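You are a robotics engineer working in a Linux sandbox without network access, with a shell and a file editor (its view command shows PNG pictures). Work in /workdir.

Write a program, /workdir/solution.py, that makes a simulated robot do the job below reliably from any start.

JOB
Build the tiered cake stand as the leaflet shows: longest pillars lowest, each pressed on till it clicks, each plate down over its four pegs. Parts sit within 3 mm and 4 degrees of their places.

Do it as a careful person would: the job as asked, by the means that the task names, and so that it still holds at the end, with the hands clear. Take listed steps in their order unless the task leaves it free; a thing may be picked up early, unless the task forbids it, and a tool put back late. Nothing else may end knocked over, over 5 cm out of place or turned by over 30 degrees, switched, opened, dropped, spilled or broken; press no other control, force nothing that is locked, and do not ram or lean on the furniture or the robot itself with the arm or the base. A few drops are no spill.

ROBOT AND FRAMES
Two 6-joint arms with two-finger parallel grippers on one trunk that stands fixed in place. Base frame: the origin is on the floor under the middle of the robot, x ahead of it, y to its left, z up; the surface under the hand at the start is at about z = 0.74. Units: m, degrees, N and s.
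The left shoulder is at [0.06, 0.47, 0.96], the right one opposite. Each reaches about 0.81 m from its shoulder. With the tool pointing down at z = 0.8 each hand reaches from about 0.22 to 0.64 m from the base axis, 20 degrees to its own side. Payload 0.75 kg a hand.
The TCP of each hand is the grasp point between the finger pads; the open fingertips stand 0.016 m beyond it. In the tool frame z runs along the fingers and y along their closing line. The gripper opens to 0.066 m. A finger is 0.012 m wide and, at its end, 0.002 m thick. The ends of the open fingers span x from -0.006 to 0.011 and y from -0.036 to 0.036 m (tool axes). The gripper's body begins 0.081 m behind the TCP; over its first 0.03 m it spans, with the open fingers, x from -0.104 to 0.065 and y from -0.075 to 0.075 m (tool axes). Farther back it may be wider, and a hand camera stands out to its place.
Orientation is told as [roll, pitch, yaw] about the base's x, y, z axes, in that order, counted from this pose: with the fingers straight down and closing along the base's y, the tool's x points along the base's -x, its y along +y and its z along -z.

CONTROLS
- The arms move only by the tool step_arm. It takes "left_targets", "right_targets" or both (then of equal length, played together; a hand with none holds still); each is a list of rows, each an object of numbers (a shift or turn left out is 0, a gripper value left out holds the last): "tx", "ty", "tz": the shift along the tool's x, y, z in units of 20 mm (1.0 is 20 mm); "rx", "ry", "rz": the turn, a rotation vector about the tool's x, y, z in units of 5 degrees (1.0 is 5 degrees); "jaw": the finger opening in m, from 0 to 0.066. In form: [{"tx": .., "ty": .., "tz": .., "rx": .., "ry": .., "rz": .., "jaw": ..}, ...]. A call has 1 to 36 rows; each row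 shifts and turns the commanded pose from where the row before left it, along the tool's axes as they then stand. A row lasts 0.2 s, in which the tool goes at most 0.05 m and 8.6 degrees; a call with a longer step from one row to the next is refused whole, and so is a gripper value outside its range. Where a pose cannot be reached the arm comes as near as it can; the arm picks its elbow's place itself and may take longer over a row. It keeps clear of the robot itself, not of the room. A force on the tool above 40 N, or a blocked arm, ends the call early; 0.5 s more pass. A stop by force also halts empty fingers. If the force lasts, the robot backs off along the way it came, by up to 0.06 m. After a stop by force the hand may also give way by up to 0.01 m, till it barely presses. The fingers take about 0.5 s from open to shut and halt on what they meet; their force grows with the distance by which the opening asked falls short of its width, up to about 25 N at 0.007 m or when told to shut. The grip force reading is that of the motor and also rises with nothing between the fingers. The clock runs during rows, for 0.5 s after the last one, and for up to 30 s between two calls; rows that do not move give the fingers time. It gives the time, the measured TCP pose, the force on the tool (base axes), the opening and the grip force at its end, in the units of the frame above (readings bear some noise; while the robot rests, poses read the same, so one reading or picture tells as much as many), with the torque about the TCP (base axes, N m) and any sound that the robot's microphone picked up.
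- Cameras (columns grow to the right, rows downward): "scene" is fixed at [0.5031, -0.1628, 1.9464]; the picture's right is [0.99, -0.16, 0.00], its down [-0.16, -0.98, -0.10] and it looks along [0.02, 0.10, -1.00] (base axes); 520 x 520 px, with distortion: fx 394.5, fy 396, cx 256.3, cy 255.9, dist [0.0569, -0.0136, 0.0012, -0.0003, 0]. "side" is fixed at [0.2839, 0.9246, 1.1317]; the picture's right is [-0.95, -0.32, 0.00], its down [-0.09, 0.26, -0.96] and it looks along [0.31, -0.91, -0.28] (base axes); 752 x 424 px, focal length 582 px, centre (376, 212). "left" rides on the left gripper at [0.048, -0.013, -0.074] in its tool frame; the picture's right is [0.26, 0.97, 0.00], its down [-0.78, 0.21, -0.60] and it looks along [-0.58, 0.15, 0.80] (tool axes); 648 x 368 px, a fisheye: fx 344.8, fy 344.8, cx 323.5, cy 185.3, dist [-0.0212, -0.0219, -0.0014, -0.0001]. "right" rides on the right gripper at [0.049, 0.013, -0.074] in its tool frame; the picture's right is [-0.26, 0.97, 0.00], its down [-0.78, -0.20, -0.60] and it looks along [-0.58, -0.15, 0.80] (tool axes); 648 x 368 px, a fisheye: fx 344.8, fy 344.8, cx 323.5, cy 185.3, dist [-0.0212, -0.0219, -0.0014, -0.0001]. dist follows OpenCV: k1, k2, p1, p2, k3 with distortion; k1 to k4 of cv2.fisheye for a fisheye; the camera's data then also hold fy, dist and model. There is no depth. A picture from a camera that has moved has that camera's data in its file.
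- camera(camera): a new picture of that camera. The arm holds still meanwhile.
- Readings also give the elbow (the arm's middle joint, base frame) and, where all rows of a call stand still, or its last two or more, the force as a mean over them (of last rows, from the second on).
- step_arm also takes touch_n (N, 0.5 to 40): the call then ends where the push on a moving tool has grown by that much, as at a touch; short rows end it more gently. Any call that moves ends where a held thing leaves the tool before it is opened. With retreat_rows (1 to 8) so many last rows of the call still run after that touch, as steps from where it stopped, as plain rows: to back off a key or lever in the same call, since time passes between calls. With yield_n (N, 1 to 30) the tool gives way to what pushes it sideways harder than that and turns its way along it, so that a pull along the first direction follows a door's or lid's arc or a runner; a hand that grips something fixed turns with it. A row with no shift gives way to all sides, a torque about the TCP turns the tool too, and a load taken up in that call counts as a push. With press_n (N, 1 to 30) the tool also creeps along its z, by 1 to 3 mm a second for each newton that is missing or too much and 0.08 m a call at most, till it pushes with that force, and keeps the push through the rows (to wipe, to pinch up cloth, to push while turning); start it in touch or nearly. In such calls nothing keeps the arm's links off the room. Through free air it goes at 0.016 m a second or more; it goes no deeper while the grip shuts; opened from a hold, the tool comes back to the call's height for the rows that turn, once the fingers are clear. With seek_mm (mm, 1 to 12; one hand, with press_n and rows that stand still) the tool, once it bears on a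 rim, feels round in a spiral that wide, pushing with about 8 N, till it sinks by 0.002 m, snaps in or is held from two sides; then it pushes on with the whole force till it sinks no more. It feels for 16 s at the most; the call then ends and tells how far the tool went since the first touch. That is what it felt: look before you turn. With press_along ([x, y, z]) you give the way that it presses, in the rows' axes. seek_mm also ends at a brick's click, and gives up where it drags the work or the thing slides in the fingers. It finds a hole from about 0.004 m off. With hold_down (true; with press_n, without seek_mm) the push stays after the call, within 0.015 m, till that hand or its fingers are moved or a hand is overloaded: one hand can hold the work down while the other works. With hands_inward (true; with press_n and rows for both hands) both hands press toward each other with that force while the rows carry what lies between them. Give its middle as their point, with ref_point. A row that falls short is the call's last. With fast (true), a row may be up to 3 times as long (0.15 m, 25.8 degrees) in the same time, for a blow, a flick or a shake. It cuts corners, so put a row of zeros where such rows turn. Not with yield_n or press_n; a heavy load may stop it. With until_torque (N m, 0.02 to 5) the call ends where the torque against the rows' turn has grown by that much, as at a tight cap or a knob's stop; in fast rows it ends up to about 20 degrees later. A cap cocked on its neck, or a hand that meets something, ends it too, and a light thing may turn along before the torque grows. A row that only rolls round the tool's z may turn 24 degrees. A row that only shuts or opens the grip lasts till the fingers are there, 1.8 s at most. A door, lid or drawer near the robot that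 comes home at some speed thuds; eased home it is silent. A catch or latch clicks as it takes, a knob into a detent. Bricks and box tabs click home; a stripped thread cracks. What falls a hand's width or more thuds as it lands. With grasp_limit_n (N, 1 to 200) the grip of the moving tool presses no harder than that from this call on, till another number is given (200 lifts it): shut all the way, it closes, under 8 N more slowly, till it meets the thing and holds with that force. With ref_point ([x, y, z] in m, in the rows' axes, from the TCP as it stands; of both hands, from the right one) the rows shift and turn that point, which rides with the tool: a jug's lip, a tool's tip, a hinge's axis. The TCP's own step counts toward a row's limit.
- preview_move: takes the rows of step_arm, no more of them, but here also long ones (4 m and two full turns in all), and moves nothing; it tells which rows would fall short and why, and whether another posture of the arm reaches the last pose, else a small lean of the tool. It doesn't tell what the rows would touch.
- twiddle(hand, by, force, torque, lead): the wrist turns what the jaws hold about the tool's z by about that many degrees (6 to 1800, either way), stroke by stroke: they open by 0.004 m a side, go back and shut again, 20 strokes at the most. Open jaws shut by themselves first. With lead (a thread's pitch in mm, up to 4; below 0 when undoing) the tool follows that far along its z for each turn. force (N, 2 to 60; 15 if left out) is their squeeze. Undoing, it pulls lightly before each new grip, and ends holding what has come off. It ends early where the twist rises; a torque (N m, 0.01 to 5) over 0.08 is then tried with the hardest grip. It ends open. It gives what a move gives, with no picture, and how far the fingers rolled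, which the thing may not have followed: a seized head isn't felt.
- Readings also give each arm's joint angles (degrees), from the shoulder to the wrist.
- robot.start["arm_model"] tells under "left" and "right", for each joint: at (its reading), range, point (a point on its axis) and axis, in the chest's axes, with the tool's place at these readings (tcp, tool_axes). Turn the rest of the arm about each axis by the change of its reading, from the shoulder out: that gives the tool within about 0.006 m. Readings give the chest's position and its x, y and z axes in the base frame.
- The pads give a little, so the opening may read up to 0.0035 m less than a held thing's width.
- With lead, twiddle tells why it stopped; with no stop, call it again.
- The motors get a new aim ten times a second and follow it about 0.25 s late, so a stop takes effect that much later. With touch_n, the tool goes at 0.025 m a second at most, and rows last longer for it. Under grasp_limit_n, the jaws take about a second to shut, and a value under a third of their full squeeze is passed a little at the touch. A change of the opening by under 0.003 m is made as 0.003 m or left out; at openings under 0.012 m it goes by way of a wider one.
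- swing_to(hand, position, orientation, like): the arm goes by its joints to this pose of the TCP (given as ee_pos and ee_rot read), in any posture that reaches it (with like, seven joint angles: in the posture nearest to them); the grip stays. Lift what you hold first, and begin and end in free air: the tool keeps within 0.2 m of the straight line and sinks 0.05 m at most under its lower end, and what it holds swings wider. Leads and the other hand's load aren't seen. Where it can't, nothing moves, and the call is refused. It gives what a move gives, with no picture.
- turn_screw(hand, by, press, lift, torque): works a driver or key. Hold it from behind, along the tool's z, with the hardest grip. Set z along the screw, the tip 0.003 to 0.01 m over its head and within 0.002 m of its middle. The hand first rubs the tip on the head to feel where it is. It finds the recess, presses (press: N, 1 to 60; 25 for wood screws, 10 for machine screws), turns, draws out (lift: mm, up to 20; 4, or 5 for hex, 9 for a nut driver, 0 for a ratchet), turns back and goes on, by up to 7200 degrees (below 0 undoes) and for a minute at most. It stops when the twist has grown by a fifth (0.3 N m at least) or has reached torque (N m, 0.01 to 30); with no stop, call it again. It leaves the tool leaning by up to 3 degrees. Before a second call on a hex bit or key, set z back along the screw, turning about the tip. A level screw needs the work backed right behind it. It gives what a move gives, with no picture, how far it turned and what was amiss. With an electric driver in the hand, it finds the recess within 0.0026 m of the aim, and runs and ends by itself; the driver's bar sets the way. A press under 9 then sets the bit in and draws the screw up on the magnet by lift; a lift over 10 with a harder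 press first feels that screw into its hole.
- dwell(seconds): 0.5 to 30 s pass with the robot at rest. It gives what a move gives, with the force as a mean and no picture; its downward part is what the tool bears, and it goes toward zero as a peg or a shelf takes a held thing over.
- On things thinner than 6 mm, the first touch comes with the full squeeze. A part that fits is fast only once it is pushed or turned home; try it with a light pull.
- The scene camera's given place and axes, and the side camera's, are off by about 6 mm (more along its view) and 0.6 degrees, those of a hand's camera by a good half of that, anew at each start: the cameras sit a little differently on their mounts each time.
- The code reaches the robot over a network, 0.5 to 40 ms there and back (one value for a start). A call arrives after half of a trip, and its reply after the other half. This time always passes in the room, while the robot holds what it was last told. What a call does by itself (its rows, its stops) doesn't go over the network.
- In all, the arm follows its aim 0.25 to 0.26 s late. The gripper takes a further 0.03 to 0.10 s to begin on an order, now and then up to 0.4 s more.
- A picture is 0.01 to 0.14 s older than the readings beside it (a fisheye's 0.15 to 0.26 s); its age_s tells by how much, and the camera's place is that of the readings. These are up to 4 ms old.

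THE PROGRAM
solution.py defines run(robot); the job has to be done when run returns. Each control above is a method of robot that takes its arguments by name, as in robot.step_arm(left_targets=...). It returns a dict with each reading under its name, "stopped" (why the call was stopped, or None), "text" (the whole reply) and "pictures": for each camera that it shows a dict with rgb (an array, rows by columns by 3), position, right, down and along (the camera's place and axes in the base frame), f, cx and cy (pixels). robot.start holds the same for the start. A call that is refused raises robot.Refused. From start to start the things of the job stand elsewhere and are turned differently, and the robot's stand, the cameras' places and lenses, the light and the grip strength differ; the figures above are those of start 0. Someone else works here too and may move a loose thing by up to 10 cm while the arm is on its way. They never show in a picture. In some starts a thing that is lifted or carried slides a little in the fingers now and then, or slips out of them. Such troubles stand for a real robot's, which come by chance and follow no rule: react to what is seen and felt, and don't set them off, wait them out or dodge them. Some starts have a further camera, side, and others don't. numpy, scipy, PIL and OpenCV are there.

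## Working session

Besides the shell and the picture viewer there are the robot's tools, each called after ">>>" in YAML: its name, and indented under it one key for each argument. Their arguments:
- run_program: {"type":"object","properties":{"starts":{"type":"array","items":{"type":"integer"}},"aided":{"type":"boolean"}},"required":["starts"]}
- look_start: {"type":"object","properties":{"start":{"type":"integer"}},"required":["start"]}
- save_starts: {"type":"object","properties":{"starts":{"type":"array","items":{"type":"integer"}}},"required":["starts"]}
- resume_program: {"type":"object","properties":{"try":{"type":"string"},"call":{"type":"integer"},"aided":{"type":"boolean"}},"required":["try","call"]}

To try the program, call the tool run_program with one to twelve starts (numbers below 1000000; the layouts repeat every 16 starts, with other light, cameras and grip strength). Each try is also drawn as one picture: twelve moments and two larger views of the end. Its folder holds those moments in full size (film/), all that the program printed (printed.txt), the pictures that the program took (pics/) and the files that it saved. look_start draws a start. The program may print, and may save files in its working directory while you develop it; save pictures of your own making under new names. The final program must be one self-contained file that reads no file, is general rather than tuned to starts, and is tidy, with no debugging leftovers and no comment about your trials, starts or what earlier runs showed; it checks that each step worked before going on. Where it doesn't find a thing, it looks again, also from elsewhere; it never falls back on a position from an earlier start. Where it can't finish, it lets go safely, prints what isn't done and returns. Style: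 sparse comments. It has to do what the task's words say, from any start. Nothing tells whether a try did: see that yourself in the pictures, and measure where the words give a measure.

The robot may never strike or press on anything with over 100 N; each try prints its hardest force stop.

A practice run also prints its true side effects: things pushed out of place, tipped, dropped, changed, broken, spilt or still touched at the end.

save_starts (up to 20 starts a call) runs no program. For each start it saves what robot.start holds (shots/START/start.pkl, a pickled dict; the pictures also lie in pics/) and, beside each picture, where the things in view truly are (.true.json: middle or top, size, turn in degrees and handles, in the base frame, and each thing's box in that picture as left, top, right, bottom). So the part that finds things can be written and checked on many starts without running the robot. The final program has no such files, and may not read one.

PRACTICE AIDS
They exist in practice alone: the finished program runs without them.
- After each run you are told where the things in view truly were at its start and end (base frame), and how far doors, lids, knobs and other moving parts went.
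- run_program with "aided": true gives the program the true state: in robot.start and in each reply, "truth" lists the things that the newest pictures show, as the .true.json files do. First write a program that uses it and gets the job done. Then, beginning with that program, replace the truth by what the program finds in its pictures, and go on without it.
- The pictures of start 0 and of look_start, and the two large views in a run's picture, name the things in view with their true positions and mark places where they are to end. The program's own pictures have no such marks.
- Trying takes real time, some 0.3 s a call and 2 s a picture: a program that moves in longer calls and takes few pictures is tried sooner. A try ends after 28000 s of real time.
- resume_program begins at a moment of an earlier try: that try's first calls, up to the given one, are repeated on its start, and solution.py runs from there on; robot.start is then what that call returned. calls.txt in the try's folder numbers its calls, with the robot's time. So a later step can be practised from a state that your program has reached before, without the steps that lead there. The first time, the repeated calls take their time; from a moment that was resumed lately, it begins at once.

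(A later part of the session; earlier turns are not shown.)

```bash
cd /workdir && cat m/i_job.py
```

```text
# ---------------------------------------------------------------- the job

HOPS = np.vstack([np.zeros((2, 3)), ring(0.0025, 6), ring(0.0045, 8, phase=0.4)])
PATIENCE = 10


class Builder(Surveyor):
    def __init__(self, robot):
        super().__init__(robot)
        self.stale, self.wary, self.drags = list(self.arms), True, 0
        self.origin = None

    def nearest_first(self, point):
        return sorted(self.arms, key=lambda arm: norm(point - shoulder(arm.side)))

    def lower_onto(self, arm, M, jaw):
        """Brings the open fingers straight down around a part."""
        arm.jaw = jaw
        self.swing_over(arm, M)
        for height in (0.06, 0.025, 0):
            goal = moved(M, UP * height)
            if arm.tool[2, 3] > goal[2, 3] + 0.008 or not height:
                arm.glide(goal)
            else:
                goal[2, 3] = arm.tool[2, 3]
            LOG.miss(arm, goal)  # DEV
            arm.trim(goal, 0.002 if height else 0.0014)
            LOG.miss(arm, goal)  # DEV
            if norm((arm.tool - goal)[:3, 3] * [1, 1, 0.6]) > 0.0045:
                raise Trouble("something is in the way of the %s hand" % arm.side)

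    def close_on(self, arm, width):
        arm.set_jaw(0)
        LOG.say("  closed", arm.opening)  # DEV
        if not width - 0.0065 < arm.opening < width + 0.003:
            raise Trouble("the %s hand did not get a proper hold" % arm.side)

    def take(self, plan):
        arm, part = plan.arm, plan.part
        hold = inverse(part.M) @ plan.pick.M
        LOG.say("take", arm.side, getattr(part, "tier", "plate"), "cost %.1f" % plan.cost, part.M[:3, 3].round(3), "angle %.0f" % np.degrees(np.arccos(-hold[2, 2])), plan.pick.jaw, "stage" if plan.rest is not None else "")  # DEV
        arm.jaw = WIDE
        if isinstance(part, Plate):
            self.swing_over(arm, plan.pick.M)
            self.locate(arm, part, [self.look(arm)], 0.002)
            width = 2 * KNOB_RADIUS + 0.002
        else:
            if not self.confirm(arm, part, plan.pick.M) and self.wary:
                self.wary = False
                raise Trouble("something new lies beside a pillar")
            width = part.body + 0.008 if abs(hold[2, 1]) > 0.7 else 2 * SHAFT + 0.002
        self.lower_onto(arm, part.M @ hold, plan.pick.jaw)
        self.close_on(arm, width)
        arm.grip(part)
        self.origin, self.wary = arm.carried, True
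        if part in self.world.loose:
            self.world.loose.remove(part)
        self.rise(arm)

    def let_go(self, arm, jaw):
        arm.relax()
        if arm.part:
            arm.part.M = arm.carried
        part, arm.part = arm.part, None
        arm.set_jaw(jaw)
        return part

    def set_down(self, arm, M, jaw):
        """Lowers the load until it rests, and lets go."""
        self.swing_over(arm, M)
        arm.glide(moved(M, 0.012 * UP))
        arm.trim(moved(M, 0.012 * UP), 0.002)
        arm.glide(moved(M, -0.002 * UP), 0.004, learn=False)
        for depth in (0.005, 0.008, 0.011, 0.014):
            before = arm.tool[2, 3]
            arm.glide(moved(M, -depth * UP), learn=False)
            LOG.miss(arm, M)  # DEV
            if before - arm.tool[2, 3] < 0.0012:
                break
        return self.let_go(arm, jaw)

    def lay(self, arm, rests):
        for rest in rests:
            drop = self.world.lay_down(arm, arm.part, arm.hold, rest)
            if drop.M is not None:
                pillar = self.set_down(arm, drop.M, drop.jaw)
                axis = UP if pillar.standing else pillar.M[:3, 2] * [1, 1, 0]
                pillar.M = along(axis, [*pillar.M[:2, 3], rest[2, 3]])
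                self.world.loose.append(pillar)
                return self.rise(arm)
        raise Trouble("there is no place to lay a pillar")

    def stage(self, plan):
        plan.part.moves += 1
        self.take(plan)
        self.lay(plan.arm, [plan.rest])

    def clear_site(self):
        """Moves one pillar that is in the stand's way, and tells if there was one."""
        for pillar in self.world.loose:
            arm = self.nearest_first(pillar.middle)[0]
            if not pillar.moves and self.world.in_the_way(arm, pillar):
                plan = self.world.staging_plan(arm, pillar, arm, ANY_SEAT)
                if plan.part:
                    self.stage(plan)
                    return True
        return False

    def drag_base(self):
        """Draws the base by a peg toward the site."""
        base = self.plates[0]
        shift = (self.world.site - base.M[:3, 3]) * [1, 1, 0]
        shift /= np.ceil(norm(shift) / 0.055)
        self.drags += 1
        plan = cheapest([self.world.drag_plan(arm, shift) for arm in self.arms], NO_PLAN)
        if plan.part is None:
            return
        arm, hold = plan.arm, inverse(base.M) @ plan.pick.M
        LOG.say("drag", arm.side, shift.round(3), "cost %.1f" % plan.cost)  # DEV
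        arm.jaw = WIDE
        self.swing_over(arm, plan.pick.M)
        self.locate(arm, base, [self.look(arm)], 0.002, hold[:3, 3])
        self.lower_onto(arm, base.M @ hold, plan.pick.jaw)
        self.close_on(arm, 2 * PEG_RADIUS + 0.001)
        start = arm.tool
        for part in np.linspace(0, 1, 4)[1:]:
            arm.glide(moved(start, shift * part), 0.004, force=3 * unit(shift), learn=False, rest=1)
            LOG.miss(arm, moved(start, shift * part))  # DEV
        self.let_go(arm, plan.pick.jaw)
        self.tracker.expect(base, moved(base.M, (arm.tool - start)[:3, 3] * [1, 1, 0]), 0.012, 0.0005, rad(0.1), 0.5)
        base.turn_known = False
        self.rise(arm)
        arm.jaw = WIDE
        self.locate(arm, base, [], 0.002)

    def plan_pillar(self):
        world = self.world
        pillars = [pillar for pillar in world.loose if pillar.tier == world.top.level]
        if not pillars:
            raise Trouble("no %s pillar is to be found" % PILLAR_NAMES[world.top.level])
        for world.squeeze in (0, 0.002, 0.004):
            best, seats = NO_PLAN, {}
            for arm in self.nearest_first(np.mean([pillar.middle for pillar in pillars], 0)):
                seats[arm] = world.seat_costs(arm)
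                for pillar in pillars:
                    best = world.direct_plan(arm, pillar, world.obstacles(pillar), seats[arm], best)
                if best.cost < min(seats[arm].values()) + 2.5 < np.inf:
                    return best
            setter = next((arm for arm in seats if min(seats[arm].values()) < 8), min(seats, key=lambda arm: min(seats[arm].values())))
            neighbours = [other for other in world.loose if other not in pillars
                          and min(norm(other.middle - pillar.middle) for pillar in pillars) < 0.09]
            for group, seat_costs, extra in ((pillars, seats[setter], 1), (neighbours, ANY_SEAT, 6)):
                for pillar in group if best.cost > extra else ():
                    if pillar.moves < 3:
                        plan = world.staging_plan(self.nearest_first(pillar.middle)[0], pillar, setter, seat_costs)
                        best = cheapest([plan._replace(cost=plan.cost + extra + 2 * pillar.moves)], best)
            if best.part and min(seats[setter].values()) < np.inf:
                return best
        raise Trouble("no %s pillar can be brought to its peg" % PILLAR_NAMES[world.top.level])

    def check_hold(self, arm):
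        """Looks at how the pillar lies in the fingers."""
        view = self.look(arm)
        arm.part.M = arm.carried
        share, before = fit_held(arm.part, view), arm.hold
        if share < 0.2:
            raise Trouble("the pillar does not lie in the hand as it should")
        arm.grip(arm.part)
        LOG.say("  held %d share %.2f angle %.1f" % (len(LOG.calls), share, np.degrees(np.arccos(-arm.hold[2, 2]))), arm.part.notes, "foot", ((inverse(arm.hold) - inverse(before))[:3, 3] * 1e3).round(1))  # DEV
        return view

    def lower_over(self, arm, M, holes, peg_height):
        """Lowers the load to the tool pose M, lining up its holes just above the pegs."""
        arm.trim(moved(M, UP * (peg_height + 0.012)), 0.002)
        arm.glide(moved(M, UP * (peg_height + 0.004)), rest=1)
        arm.align(M, apply(inverse(arm.hold), holes))
        LOG.miss(arm, M)  # DEV
        for _ in range(2):
            if arm.tool[2, 3] > M[2, 3] + peg_height - 0.003:
                arm.sink(M[2, 3] + peg_height - 0.006)
                LOG.miss(arm, M)  # DEV
        if arm.tool[2, 3] < M[2, 3] + peg_height - 0.001:
            arm.sink(M[2, 3] - 0.001)
        LOG.miss(arm, M)  # DEV

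    def set_pillar(self, arm):
        top, index, seat = self.world.top, self.world.next_peg(arm), self.world.seat(arm, arm.hold)
        if seat.M is None:
            raise Trouble("the %s arm cannot bring the pillar to its peg" % arm.side)

        def over_peg(shift):
            return pose(rot(2, heading_of(seat.M)), apply(top.M, top.pegs[index]) + shift) @ arm.hold

        self.swing_over(arm, seat.M)
        self.tracker.loosen(top, 0.001, rad(0.7))
        if len(self.locate(arm, top, [self.check_hold(arm)], 0.0015, top.pegs[index])) > 1:
            self.swing_over(arm, over_peg(0))
        self.link.heard = ""
        for hop in HOPS:
            arm.glide(over_peg(hop + 0.022 * UP))
            self.check_hold(arm)
            self.lower_over(arm, over_peg(hop), np.zeros((1, 3)), PEG_HEIGHT)
            height = arm.tool[2, 3] - over_peg(0)[2, 3]
            for depth in arm.press((4, 8, 12, 15, 18, 21, 24)):
                LOG.say("   press h %.1f" % ((height - depth) * 1e3), self.link.heard, arm.opening)  # DEV
                if "snap" in self.link.heard or not -0.005 < height - depth < 0.0055:
                    break
            self.tracker.loosen(top, 0.0007, rad(0.4))
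            if "snap" in self.link.heard:
                self.let_go(arm, seat.jaw)
                top.filled.add(index)
                return self.rise(arm)
            arm.relax()
            arm.glide(moved(arm.tool, 0.012 * UP), learn=False)
        raise Trouble("a pillar would not click onto its peg")

    def mount_pillar(self):
        plan = self.plan_pillar()
        if plan.rest is None:
            self.take(plan)
            self.set_pillar(plan.arm)
        else:
            self.stage(plan)

    def check_plate(self, arm):
        """Looks at how the plate hangs in the fingers."""
        plate, view = arm.part, arm.picture()
        self.tracker.begin(view)
        shown, before = self.tracker.track_held(view, plate, arm.carried), arm.hold
        if shown:
            arm.grip(plate)
        D = inverse(arm.hold) @ before  # DEV
        LOG.say("  hang", len(LOG.calls), shown, getattr(view, "note", None), ((inverse(arm.hold) - inverse(before))[:3, 3] * 1e3).round(1), np.degrees(turn_between(inverse(before), inverse(arm.hold))).round(1))  # DEV
        return shown

    def mount_plate(self, plate):
        world, below = self.world, self.world.top
        for world.squeeze in (0, 0.002, 0.004):
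            plan = cheapest([world.plate_plan(arm, plate) for arm in self.arms], NO_PLAN)
            if plan.part:
                break
        else:
            raise Trouble("the %s is out of reach" % plate.shape.name)
        arm, hold = plan.arm, inverse(plate.M) @ plan.pick.M
        index = int(np.argmin([world.home_cost(arm, arm.solve(plan.pick.M), home @ hold) for home in world.homes(plate)]))

        def home(shift=0):
            return moved(world.homes(plate)[index], shift) @ arm.hold

        arm.jaw = WIDE
        self.swing_over(arm, moved(world.homes(plate)[index] @ hold, 0.02 * UP))
        self.locate(arm, below, [self.look(arm)], 0.001, below.pegs[0])
        self.take(plan._replace(pick=plan.pick._replace(M=plate.M @ hold)))
        self.check_plate(arm)
        self.swing_over(arm, home())
        self.link.heard = ""  # DEV
        for hop in HOPS:
            arm.glide(home(hop + 0.02 * UP))
            self.check_plate(arm)
            self.lower_over(arm, home(hop), plate.holes, 0.008)
            height = arm.tool[2, 3] - home()[2, 3]
            for depth in arm.press((3, 6)):
                LOG.say("   press h %.1f" % ((height - depth) * 1e3), self.link.heard, arm.opening)  # DEV
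            if abs(height - depth) < 0.003:
                break
            arm.relax()
            arm.glide(moved(arm.tool, 0.01 * UP), learn=False)
        else:
            raise Trouble("the %s would not go over its pegs" % plate.shape.name)
        self.let_go(arm, 0.044)
        self.tracker.expect(plate, world.homes(plate)[index], 0.0015, 0.003, rad(2), rad(1.5), below)
        self.tracker.loosen(below, 0.0007, rad(0.4))
        self.rise(arm)
        arm.jaw = WIDE
        self.locate(arm, plate, [], 0.002)
        self.accept(plate)

    def accept(self, plate):
        """Counts a plate as part of the stand if it lies down on all four pillars."""
        for M in self.world.homes(plate):
            off = apply(plate.M, plate.holes) - apply(M, plate.holes)
            if np.abs(off).max() < 0.02: LOG.say("  plate lies", (off.mean(0) * 1e3).round(1), (off[:, 2] * 1e3).round(1), (norm(off[:, :2], axis=1).max() * 1e3).round(1))  # DEV
            if np.abs(off).max() < 0.004:
                below = self.world.top
                plate.placed, plate.seat = True, inverse(below.M) @ M
                return self.tracker.expect(plate, M, 0.001, 0.0002, rad(0.1), rad(1), below)
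        raise Trouble("the %s does not lie down on its pillars" % plate.shape.name)

    def recover(self):
        """Frees the hands after a step went wrong."""
        for arm in self.arms:
            if arm.part and arm.opening < 0.006:
                arm.part = None
            if not arm.part and arm.jaw == 0:
                self.let_go(arm, min(arm.opening + 0.022, WIDE))
            if np.abs(arm.q - PARKED).max() > rad(6):
                self.stale = [arm]
                self.rise(arm)
            if isinstance(arm.part, Pillar):
                arm.part.M = arm.carried
                self.lay(arm, [rest for _, rest in self.world.rests(arm, arm.part, arm, ANY_SEAT)] + [self.origin])
            elif arm.part:
                plate = self.set_down(arm, self.origin @ arm.hold, 0.044)
                self.tracker.expect(plate, self.origin, 0.005, 0.002, rad(0.3), rad(5))
                self.rise(arm)
            arm.jaw = WIDE
        self.stale = self.stale or list(self.arms)

    def step(self):
        world, top = self.world, self.world.top
        world.squeeze = 0
        if self.stale:
            self.survey(self.stale)
            if any(self.missing()) and len(self.stale) == 1:
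                self.survey([arm for arm in self.arms if arm not in self.stale])
            self.stale, world.site = [], self.plates[0].M[:3, 3] if self.plates[0].filled else world.best_site()
            LOG.say("missing", self.missing(), "site", world.site.round(3), (world.site - self.plates[0].M[:3, 3]).round(3))  # DEV
        elif len(top.filled) == 4:
            self.mount_plate(world.spare[0])
        elif self.plates[0].filled or not self.clear_site():
            if not self.plates[0].filled and self.drags < 4 and norm((world.site - top.M[:3, 3])[:2]) > 0.012:
                self.drag_base()
            else:
                self.mount_pillar()

    def build(self):
        troubles, shaken = 0, False
        while self.world.spare and troubles < PATIENCE:
            try:
                LOG.snap(self, "step")  # DEV
                if shaken:
                    self.recover()
                shaken = False
                self.step()
            except (Trouble, self.link.robot.Refused) as trouble:
                print("Trying again:", trouble)
                LOG.trouble(trouble)  # DEV
                troubles, shaken = troubles + 1, True
        for action in [self.recover] * shaken + [functools.partial(self.park, arm) for arm in self.arms]:
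            try:
                action()
            except (Trouble, self.link.robot.Refused) as trouble:
                print("Could not get clear:", trouble)
        for plate in self.world.spare:
            below = self.plates[plate.level - 1]
            print("Not done: the %s, and %d of the %s pillars under it."
                  % (plate.shape.name, 4 - len(below.filled), PILLAR_NAMES[below.level]))


def run(robot):
    builder = Builder(robot)
    LOG.start(builder)  # DEV
    try:  # DEV
        builder.build()
    finally: LOG.save()  # DEV
```

```bash
cd /workdir && cat m/a_geom.py m/b_parts.py m/c_view.py
```

```text
"""Builds the tiered cake stand.

The hand cameras track the plates, which also calibrates the soft arms as they work. Each part is
looked at again just before it is taken, and each step is checked before the next one begins.
"""
import functools
import itertools
from collections import namedtuple

import cv2
import numpy as np
from scipy import ndimage
from scipy.spatial.transform import Rotation

rad = np.radians
norm = np.linalg.norm
UP = np.array([0.0, 0.0, 1.0])
DOWN_POSE = np.diag([-1.0, 1.0, -1.0])
TABLE = 0.740


class Trouble(Exception):
    """A step did not work."""


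# ---------------------------------------------------------------- geometry

def rot(axis, angle):
    c, s = np.cos(angle), np.sin(angle)
    i, j = (axis + 1) % 3, (axis + 2) % 3
    R = np.eye(3)
    R[i, i], R[j, j], R[j, i], R[i, j] = c, c, s, -s
    return R


def spin(vector):
    return cv2.Rodrigues(np.array(vector, float))[0]


def turn_between(A, B):
    """The rotation vector that takes pose A to pose B, in A's axes."""
    return Rotation.from_matrix(A[:3, :3].T @ B[:3, :3]).as_rotvec()


def pose(R=None, p=(0, 0, 0)):
    M = np.eye(4)
    M[:3, 3] = p
    if R is not None:
        M[:3, :3] = R
    return M


def inverse(M):
    return pose(M[:3, :3].T, -M[:3, :3].T @ M[:3, 3])


def moved(M, shift):
    return pose(M[:3, :3], M[:3, 3] + shift)


def apply(M, points):
    return np.asarray(points) @ M[:3, :3].T + M[:3, 3]


def unit(v):
    return v / (norm(v, axis=-1, keepdims=True) + 1e-12)


def ring(radius, count, z=0.0, phase=0.0):
    a = phase + np.arange(count) * 2 * np.pi / count
    return np.stack([radius * np.cos(a), radius * np.sin(a), np.full(count, z)], 1)


def along(axis, p):
    """A pose at p whose z is the given axis."""
    z = unit(np.asarray(axis, float))
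    x = unit(np.cross([0, 1, 0] if abs(z[2]) > 0.7 else UP, z))
    return pose(np.stack([x, np.cross(z, x), z], 1), p)


def twists(axes, points):
    axes = np.asarray(axes, float)
    return np.hstack([np.cross(points, axes), axes]).T


def free_twists(axes, point):
    """Three shifts along and three turns about the given axes."""
    return np.hstack([np.vstack([axes.T, np.zeros((3, 3))]), twists(axes, point)])


def cylinder_gaps(points, cylinders):
    """Signed distances, points by cylinders (rows of foot, axis, length, radius)."""
    foot, axis, length, radius = cylinders[:, :3], cylinders[:, 3:6], cylinders[:, 6], cylinders[:, 7]
    h = points @ axis.T - (foot * axis).sum(1)
    square = (points ** 2).sum(1)[:, None] - 2 * points @ foot.T + (foot ** 2).sum(1)
    out = np.sqrt(np.maximum(square - h * h, 0)) - radius
    past = np.maximum(-h, h - length)
    return np.hypot(np.maximum(out, 0), np.maximum(past, 0)) + np.minimum(np.maximum(out, past), 0)


def cylinder_hits(eye, rays, cylinders):
    """How far each ray goes before it meets a cylinder."""
    if not len(cylinders):
        return np.full(len(rays), np.inf)
    offset, axis = eye - cylinders[:, :3], cylinders[:, 3:6]
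    h, dh = (offset * axis).sum(1), rays @ axis.T + 1e-9
    a, b = np.maximum(1 - dh * dh, 1e-9), rays @ offset.T - h * dh
    root = b * b - a * ((offset ** 2).sum(1) - h * h - cylinders[:, 7] ** 2)
    half = np.sqrt(np.maximum(root, 0))
    ends = -h / dh, (cylinders[:, 6] - h) / dh
    near = np.maximum((-b - half) / a, np.minimum(*ends))
    far = np.minimum((-b + half) / a, np.maximum(*ends))
    return np.where((root > 0) & (near < far) & (near > 0), near, np.inf).min(1)


# ---------------------------------------------------------------- the arms' build

UPPER_ARM, ELBOW_BEND, FOREARM, HAND = 0.30583, rad(11.21), 0.3, 0.1998
JOINT_LOW = rad([-172, -101, 24, -172, -102, -172])
JOINT_HIGH = rad([172, 67, 175, 172, 123, 172])
SIDES = {"right": 1, "left": -1}


def shoulder(side):
    return np.array([0.06, -0.47 * SIDES[side], 0.96])


def chain(side, q):
    """The tool's pose, and each joint's axis and a point on it."""
    s, top = SIDES[side], shoulder(side)
    upper = rot(2, s * q[0]) @ rot(1, q[1])
    elbow = top + upper @ [np.sin(ELBOW_BEND), 0, np.cos(ELBOW_BEND)] * UPPER_ARM
    fore = upper @ rot(1, q[2])
    wrist = elbow + fore[:, 2] * FOREARM
    rolled = fore @ rot(2, s * q[3])
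    hand = rolled @ rot(1, q[4]) @ rot(2, s * q[5])
    axes = np.array([s * UP, upper[:, 1], upper[:, 1], s * fore[:, 2], rolled[:, 1], s * hand[:, 2]])
    return pose(hand, wrist + hand[:, 2] * HAND), axes, np.array([top, top, elbow, wrist, wrist, wrist])


def forward(side, q):
    return chain(side, q)[0]


def postures(side, M):
    """The joint angles that give a tool pose, one set for each flip of the wrist."""
    s = SIDES[side]
    w = M[:3, 3] - M[:3, 2] * HAND - shoulder(side)
    c = (w @ w - UPPER_ARM ** 2 - FOREARM ** 2) / (2 * UPPER_ARM * FOREARM)
    if abs(c) > 1:
        return []
    bend, yaw = np.arccos(c), np.arctan2(w[1], w[0])
    lean = np.arctan2(np.hypot(w[0], w[1]), w[2]) - np.arctan2(FOREARM * np.sin(bend), UPPER_ARM + FOREARM * c)
    W = (rot(2, yaw) @ rot(1, lean + bend)).T @ M[:3, :3]
    return [np.array([s * yaw, lean - ELBOW_BEND, bend + ELBOW_BEND, s * np.arctan2(k * W[1, 2], k * W[0, 2]),
                      k * np.arccos(np.clip(W[2, 2], -1, 1)), s * np.arctan2(k * W[2, 1], -k * W[2, 0])])
            for k in (1, -1)]


def weight_torques(side, q, load=0.0):
    M, axes, points = chain(side, q)
    top, elbow, wrist = points[1:4]
    masses = [(0.8, 0.3 * top + 0.7 * elbow), (0.73, 0.4 * elbow + 0.6 * wrist),
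              (0.72, apply(M, [-0.01, 0, -0.13])), (load, M[:3, 3])]
    torques = np.zeros(6)
    for last, (mass, centre) in zip((2, 3, 6, 6), masses):
        lever = centre - points[:last]
        torques[:last] += 9.81 * mass * (lever[:, 0] * axes[:last, 1] - lever[:, 1] * axes[:last, 0])
    return torques


def tool_axes(heading, tilt, roll):
    """Fingers tilted from straight down toward a heading; with roll 0 the camera is underneath."""
    return rot(2, heading) @ rot(1, -tilt) @ DOWN_POSE @ rot(2, roll)


def heading_of(M):
    return np.arctan2(M[1, 2], M[0, 2])


FINGER_X = 0.0034


def finger_hulls(jaw):
    """Corners of each finger's wedge and knuckle, in the tool's axes."""
    wedge = [(0.005, 0, 0.002, 0.016), (0.0185, 0.001, 0.023, -0.043)]
    knuckle = wedge[1:] + [(0.026, 0.004, 0.024, -0.049), (0.028, 0.004, 0.024, -0.057), (0.021, 0.003, 0.028, -0.075)]
    return [np.array([(FINGER_X + sx * x, sy * (jaw / 2 + y), z) for x, *ys, z in part for sx in (1, -1) for y in ys])
            for part in (wedge, knuckle) for sy in (1, -1)]


# ---------------------------------------------------------------- the parts

PEG_RADIUS, PEG_HEIGHT, KNOB_RADIUS, KNOB_HEIGHT, COLLAR, SHAFT = 0.0045, 0.010, 0.009, 0.017, 0.012, 0.0088
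PILLAR_NAMES = "long", "medium", "short"
PILLAR_BODY = 0.074, 0.060, 0.046
Shape = namedtuple("Shape", "name radius white thickness holes pegs knob")
SHAPES = (Shape("base", 0.120, 0.1158, 0.018, 0, 0.072, 0),
          Shape("large plate", 0.098, 0.0938, 0.005, 0.072, 0.054, KNOB_HEIGHT),
          Shape("medium plate", 0.078, 0.0738, 0.005, 0.054, 0.036, KNOB_HEIGHT),
          Shape("small plate", 0.058, 0.0538, 0.005, 0.036, 0, 0.039))


def upright(M, pieces):
    """Cylinder rows for pieces (x, y, bottom, top, radius) of a part at pose M."""
    pieces = np.array(pieces, float)
    return np.column_stack([apply(M, pieces[:, :3]), np.tile(M[:3, 2], (len(pieces), 1)),
                            pieces[:, 3] - pieces[:, 2], pieces[:, 4]])


class Pillar:
    """Its pose lies in the middle of its foot, with z toward its peg."""

    def __init__(self, tier, M):
        self.tier, self.M, self.mass, self.moves = tier, M, 0.02, 0

    @property
    def body(self):
        return PILLAR_BODY[self.tier]

    @property
    def middle(self):
        return apply(self.M, UP * self.body / 2)

    @property
    def standing(self):
        return abs(self.M[2, 2]) > 0.7

    def cylinders(self, M=None):
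        top = self.body
        return upright(self.M if M is None else M,
                       [(0, 0, 0, top - 0.001, SHAFT), (0, 0, 0, 0.003, COLLAR),
                        (0, 0, top - 0.0035, top - 0.0006, COLLAR - 0.0002), (0, 0, top - 0.001, top + 0.0062, 0.0037)])


class Plate:
    """Its pose lies in the middle of its top face; holes lie on its axes, pegs between them."""

    def __init__(self, level):
        self.level, self.shape, self.M = level, SHAPES[level], None
        self.mass = 15 * self.shape.radius ** 2
        self.holes = ring(self.shape.holes, 4 if self.shape.holes else 0)
        self.pegs = ring(self.shape.pegs, 4 if self.shape.pegs else 0, phase=np.pi / 4)
        self.filled = set()
        self.placed, self.seat = level == 0, None
        self.turn_known = False

    def pillars(self):
        return [Pillar(self.level, self.M @ pose(p=self.pegs[i])) for i in sorted(self.filled)]

    def cylinders(self, M=None):
        shape = self.shape
        pieces = [(0, 0, -shape.thickness, 0, shape.radius)]
        pieces += [(x, y, 0, PEG_HEIGHT, PEG_RADIUS) for x, y, _ in self.pegs]
        pieces += [(0, 0, 0, shape.knob, KNOB_RADIUS)] if shape.knob else []
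        return upright(self.M if M is None else M, pieces)


def solids(things):
    return np.vstack([np.zeros((0, 8))] + [thing.cylinders() for thing in things])


# ---------------------------------------------------------------- pictures

Marks = namedtuple("Marks", "points normals targets sigmas swell")


def no_marks():
    return Marks(np.zeros((0, 3)), np.zeros((0, 2)), np.zeros(0), np.zeros(0), np.zeros(0))


def joined(marks):
    return Marks(*map(np.concatenate, zip(no_marks(), *marks)))


def camera_pose(picture):
    u, _, vt = np.linalg.svd(np.array([picture["right"], picture["down"], picture["along"]], float).T)
    return pose(u @ vt, picture["position"])


def sample(image, pixels):
    return ndimage.map_coordinates(image, [pixels[..., 1], pixels[..., 0]], order=1, mode="nearest")


def peak(scores):
    """The place and height of each row's maximum, and whether it lies inside the row."""
    rows, best = np.arange(len(scores)), scores.argmax(1)
    at = np.clip(best, 1, scores.shape[1] - 2)
    before, top, after = scores[rows, at - 1], scores[rows, at], scores[rows, at + 1]
    shift = 0.5 * (before - after) / np.minimum(before - 2 * top + after, -1e-9)
    return at + np.clip(shift, -1, 1), top, at == best


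def goldness(red, green, blue):
    """About 0.2 on wood and over 0.4 on gold, the narrow white glints on gold included."""
    gold = 1.6 * np.log(green + 6) - np.log(blue + 6) - 0.6 * np.log(red + 6)
    glint = cv2.morphologyEx(green, cv2.MORPH_TOPHAT, cv2.getStructuringElement(cv2.MORPH_ELLIPSE, (19, 19)))
    near = cv2.dilate(cv2.blur(gold, (3, 3)), cv2.getStructuringElement(cv2.MORPH_ELLIPSE, (17, 17))) > 0.4
    return gold + 0.55 * near * np.clip(glint / 30 - 0.3, 0, 1) * np.clip((green - 150) / 60, 0, 1)


class View:
    """A picture, its lens and the camera's pose M."""

    def __init__(self, picture):
        self.rgb = np.asarray(picture["rgb"])
        self.focal = np.array([picture["f"], picture.get("fy", picture["f"])], float)
        self.centre = np.array([picture["cx"], picture["cy"]], float)
        self.k = np.array(picture.get("dist", np.zeros(5)), float)
        self.fisheye = picture.get("model") == "fisheye"
        self.M = camera_pose(picture)
        self.red, self.green, self.blue = cv2.split(cv2.GaussianBlur(self.rgb.astype(np.float32), (0, 0), 0.7))
        self.gold = goldness(self.red, self.green, self.blue)
        self.free = np.zeros(self.blue.shape, np.uint8)
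        self.free[3:-3, 3:-3] = 1

    @property
    def eye(self):
        return self.M[:3, 3]

    def _bent(self, angle):
        t, k = np.minimum(angle, 1.35) ** 2, self.k
        return 1 + t * (k[0] + t * (k[1] + t * (k[2] + t * k[3])))

    def lens(self, X):
        if self.fisheye:
            r = np.hypot(X[..., 0], X[..., 1]) + 1e-12
            angle = np.arctan2(r, X[..., 2])
            return X[..., :2] * (angle * self._bent(angle) / r)[..., None] * self.focal + self.centre
        x, y, k = X[..., 0] / X[..., 2], X[..., 1] / X[..., 2], self.k
        r = np.minimum(x * x + y * y, 2.0)
        g = 1 + r * (k[0] + r * (k[1] + r * k[4]))
        return np.stack([x * g + 2 * k[2] * x * y + k[3] * (r + 2 * x * x),
                         y * g + 2 * k[3] * x * y + k[2] * (r + 2 * y * y)], -1) * self.focal + self.centre

    def project(self, points):
        return self.lens((np.asarray(points) - self.eye) @ self.M[:3, :3])

    def rays(self, pixels):
        """World directions of a hand camera's pixels."""
        m = (pixels - self.centre) / self.focal
        angle = bent = norm(m, axis=-1, keepdims=True) + 1e-12
        for _ in range(4):
            angle = bent / self._bent(angle)
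        return np.concatenate([m * np.sin(angle) / bent, np.cos(angle)], -1) @ self.M[:3, :3].T

    def shows(self, pixels):
        h, w = self.free.shape
        x, y = np.clip(pixels[..., 0], 0, w - 1), np.clip(pixels[..., 1], 0, h - 1)
        return self.free[y.astype(int), x.astype(int)] > 0

    def sees(self, points, cylinders, margin=0.002):
        to = points - self.eye
        return self.shows(self.project(points)) & (cylinder_hits(self.eye, unit(to), cylinders)
                                                   > norm(to, axis=1) - margin)

    def outline(self, points):
        return cv2.convexHull(np.clip(self.project(points), -3000, 3000).round().astype(np.int32))

    def silhouette(self, cylinders):
        mask = np.zeros_like(self.free)
        for row in cylinders:
            count = 20 if row[7] < 0.02 else 60
            corners = apply(along(row[3:6], row[:3]), np.vstack([ring(row[7], count), ring(row[7], count, row[6])]))
            ahead = unit(corners - self.eye) @ self.M[:3, 2]
            if ahead.max() > 0.4:
                cv2.fillConvexPoly(mask, self.outline(corners[ahead > -0.5]), 1)
        return mask

    def hide(self, cylinders):
        self.free[cv2.dilate(self.silhouette(cylinders), np.ones((11, 11))) > 0] = 0

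    def hide_fingers(self, tool, jaw, margin):
        h, w = self.free.shape
        hidden = np.zeros_like(self.free)
        for corners in finger_hulls(jaw):
            edges = [np.linspace(a, b, 6) for a, b in itertools.combinations(apply(tool, corners), 2)]
            cv2.fillConvexPoly(hidden, self.outline(np.vstack(edges)), 1)
        y, x = np.ogrid[:h, :w]
        self.free[:] = 0
        self.free[3:-3, 3:-3] = 1
        self.free[cv2.distanceTransform(1 - hidden, cv2.DIST_L2, 3) <= margin] = 0
        self.free[np.hypot(x - self.centre[0], y - self.centre[1]) > 0.96 * self.focal[0]] = 0

    def slopes(self, points, normals):
        """How each point's pixel moves along its normal under a twist of the world."""
        steps = self.project(points[:, None] + 1e-5 * np.eye(3)) - self.project(points)[:, None]
        g = np.einsum("nij,nj->ni", steps, normals) / 1e-5
        return np.hstack([g, np.cross(points, g)])

    def misses(self, marks, M):
        """The marks' errors in pixels for a part at pose M, and their slopes."""
        points = apply(M, marks.points)
        return (self.project(points) * marks.normals).sum(1) - marks.targets, self.slopes(points, marks.normals)

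    def profiles(self, image, pixels, normals, reach):
        return sample(image, pixels[:, None] + np.arange(-reach, reach + 1)[:, None] * normals[:, None])

    def white_of(self, plate):
        r = plate.shape.white
        pixels = self.project(apply(plate.M, np.vstack([ring(0.88 * r, 40), ring(0.4 * r, 20)])))
        pixels = pixels[self.shows(pixels)].astype(int)
        if len(pixels) < 5:
            return np.full(3, 255.0)
        colours = self.rgb[pixels[:, 1], pixels[:, 0]].astype(float)
        return np.median(colours[colours[:, 2] >= np.median(colours[:, 2])], 0) + 1


def find_discs(view, shape, height, around, span, count=3):
    """Likely middles of a white disc of this shape within span of a point."""
    step = 0.002
    radius = shape.white / step
    n = int((span + 1.2 * shape.white) / step)
    offsets = np.arange(-n, n + 1) * step
    grid = np.stack(np.broadcast_arrays(around[0] + offsets, around[1] + offsets[:, None], height), -1)
    pixels = view.project(grid)
    shown = cv2.erode(view.shows(pixels).astype(np.float32), np.ones((5, 5)))
    blue = cv2.GaussianBlur(sample(view.blue, pixels), (0, 0), 1.0)
    gy, gx = np.gradient(np.log(blue + 25))
    weight = shown / np.maximum(np.hypot(gx, gy), 0.05)
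    bright = shown * np.clip(blue / (np.percentile(blue[shown > 0], 97) + 1) if shown.any() else 0, 0, 1)
    m = int(1.15 * radius)
    y, x = np.mgrid[-m:m + 1, -m:m + 1].astype(np.float32)
    r = np.hypot(x, y) + 1e-6

    def total(image, kernel):
        return cv2.filter2D(image.astype(np.float32), -1, kernel.astype(np.float32), borderType=cv2.BORDER_CONSTANT)

    def mean(image, band):
        return total(image, band) / np.maximum(total(shown, band), 0.4 * band.sum())

    score = 0
    for scale in (0.95, 1.0, 1.05):
        band = np.exp(-0.5 * ((r - scale * radius) / 1.5) ** 2)
        edge = -(total(gx * weight, band * x / r) + total(gy * weight, band * y / r))
        score = np.maximum(score, edge / np.maximum(total(shown, band), 0.4 * band.sum()))
    score = score * mean(bright, (r > 0.75 * radius) & (r < 0.92 * radius))
    score[np.hypot(offsets, offsets[:, None]) > span] = 0
    found = []
    for _ in range(count):
        at = np.unravel_index(score.argmax(), score.shape)
        found.append((score[at], grid[at]))
        score[norm(grid - grid[at], axis=-1) < 0.025] = 0
    return [(value, point) for value, point in found if value > 0.2]


def rim_marks(view, plate, blockers, reach):
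    """Where the plate's white face ends, and how many such points should show."""
    local = ring(plate.shape.white, 96)
    local = local[view.sees(apply(plate.M, local), blockers)]
    pixels = view.project(apply(plate.M, local))
    tangents = unit(view.project(apply(plate.M, local @ rot(2, 1e-3))) - pixels)
    normals = tangents[:, ::-1] * [1, -1]
    normals *= np.sign(((view.project(apply(plate.M, local * 1.01)) - pixels) * normals).sum(1))[:, None]
    if not len(local):
        return no_marks(), 0
    white = view.white_of(plate)
    red, blue = (view.profiles(image, pixels, normals, reach + 3) / white[c] for image, c in ((view.red, 0), (view.blue, 2)))
    bright = np.clip(blue[:, :-4] / 0.75, 0, 1) ** 2
    drop, dimming = blue[:, 1:-3] - blue[:, 3:-1], red[:, 1:-3] - red[:, 3:-1]
    gilding = (drop - 0.9 * dimming) * bright
    rows, rough = np.arange(len(local)), gilding.argmax(1)
    at, _, inside = peak(drop - 0.5 * np.maximum(np.abs(np.arange(drop.shape[1]) - rough[:, None]) - 1, 0))
    good = inside & (np.abs(at - rough) < 1.4) & (gilding[rows, rough] > 0.04)
    at -= reach + 1
    good &= view.shows(pixels + at[:, None] * normals)
    # In glare the gilding fades, and the edge found may be the outer one.
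    clear = (dimming[rows, rough] < 0.55 * drop[rows, rough]) & (gilding[rows, rough] > 0.12)
    sigmas = np.where(clear, 0.8, 0.004 * view.focal[0] / norm(plate.M[:3, 3] - view.eye) + 1)
    return Marks(local[good], normals[good], ((pixels * normals).sum(1) + at)[good], sigmas[good],
                 np.ones(good.sum())), len(local)


def spots_of(plate):
    """Middles and radii of the holes and bare pegs."""
    return ([(hole + UP * (0.0007 if plate.placed else -0.0004), 0.005) for hole in plate.holes]
            + [(peg + UP * 0.0039, 0.005) for i, peg in enumerate(plate.pegs) if i not in plate.filled])


def spot_marks(view, plate, blockers, reach):
    """Where the holes and pegs show as dark spots, and how many should."""
    marks, expected = [], 0
    for local, radius in spots_of(plate):
        around = apply(plate.M, local + ring(1.3 * radius, 8))
        point = apply(plate.M, local)
        size = radius * view.focal[0] / norm(point - view.eye)
        if size < 2.5 or not view.sees(around, blockers, 0.004).all():
            continue
        expected += 1
        pixel, half = view.project(point), int(1.5 * size) + reach + 1
        corner = np.maximum(pixel.round().astype(int) - half, 0)
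        window = view.blue[corner[1]:corner[1] + 2 * half + 1, corner[0]:corner[0] + 2 * half + 1]
        white = np.percentile(window, 70)
        labels, count = ndimage.label(window < min(0.78 * white, 0.5 * (white + window.min())))
        rim = set(np.concatenate([labels[0], labels[-1], labels[:, 0], labels[:, -1]]))
        spots = []
        for label in set(range(1, count + 1)) - rim:
            moments = cv2.moments(cv2.convexHull(np.argwhere(labels == label)[:, ::-1].astype(np.int32)))
            if 0.12 < moments["m00"] / (np.pi * size ** 2) < 2.0:
                spots.append(corner + np.array([moments["m10"], moments["m01"]]) / moments["m00"])
        spot = min(spots, key=lambda s: norm(s - pixel), default=None)
        if spot is not None and norm(spot - pixel) < reach + 0.3 * size:
            marks.append(Marks(np.array([local, local]), np.eye(2), spot, np.full(2, 0.3 + 0.04 * size), np.zeros(2)))
    return joined(marks), expected


def best_turn(view, plate, blockers):
    """The turn about its axis that lays the plate's holes and pegs on dark spots."""
    local = np.array([spot for spot, _ in spots_of(plate)])
    turns = rad(np.arange(-45, 45, 1.5))
    points = np.vstack([apply(plate.M, local @ rot(2, turn).T) for turn in turns])
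    dark = 1 - sample(cv2.GaussianBlur(view.blue, (0, 0), 1.5), view.project(points)) / view.white_of(plate)[2]
    dark = np.where(view.sees(points, blockers, 0.004), np.clip(dark, 0, 0.6), 0.1)
    return turns[dark.reshape(len(turns), -1).sum(1).argmax()]
```

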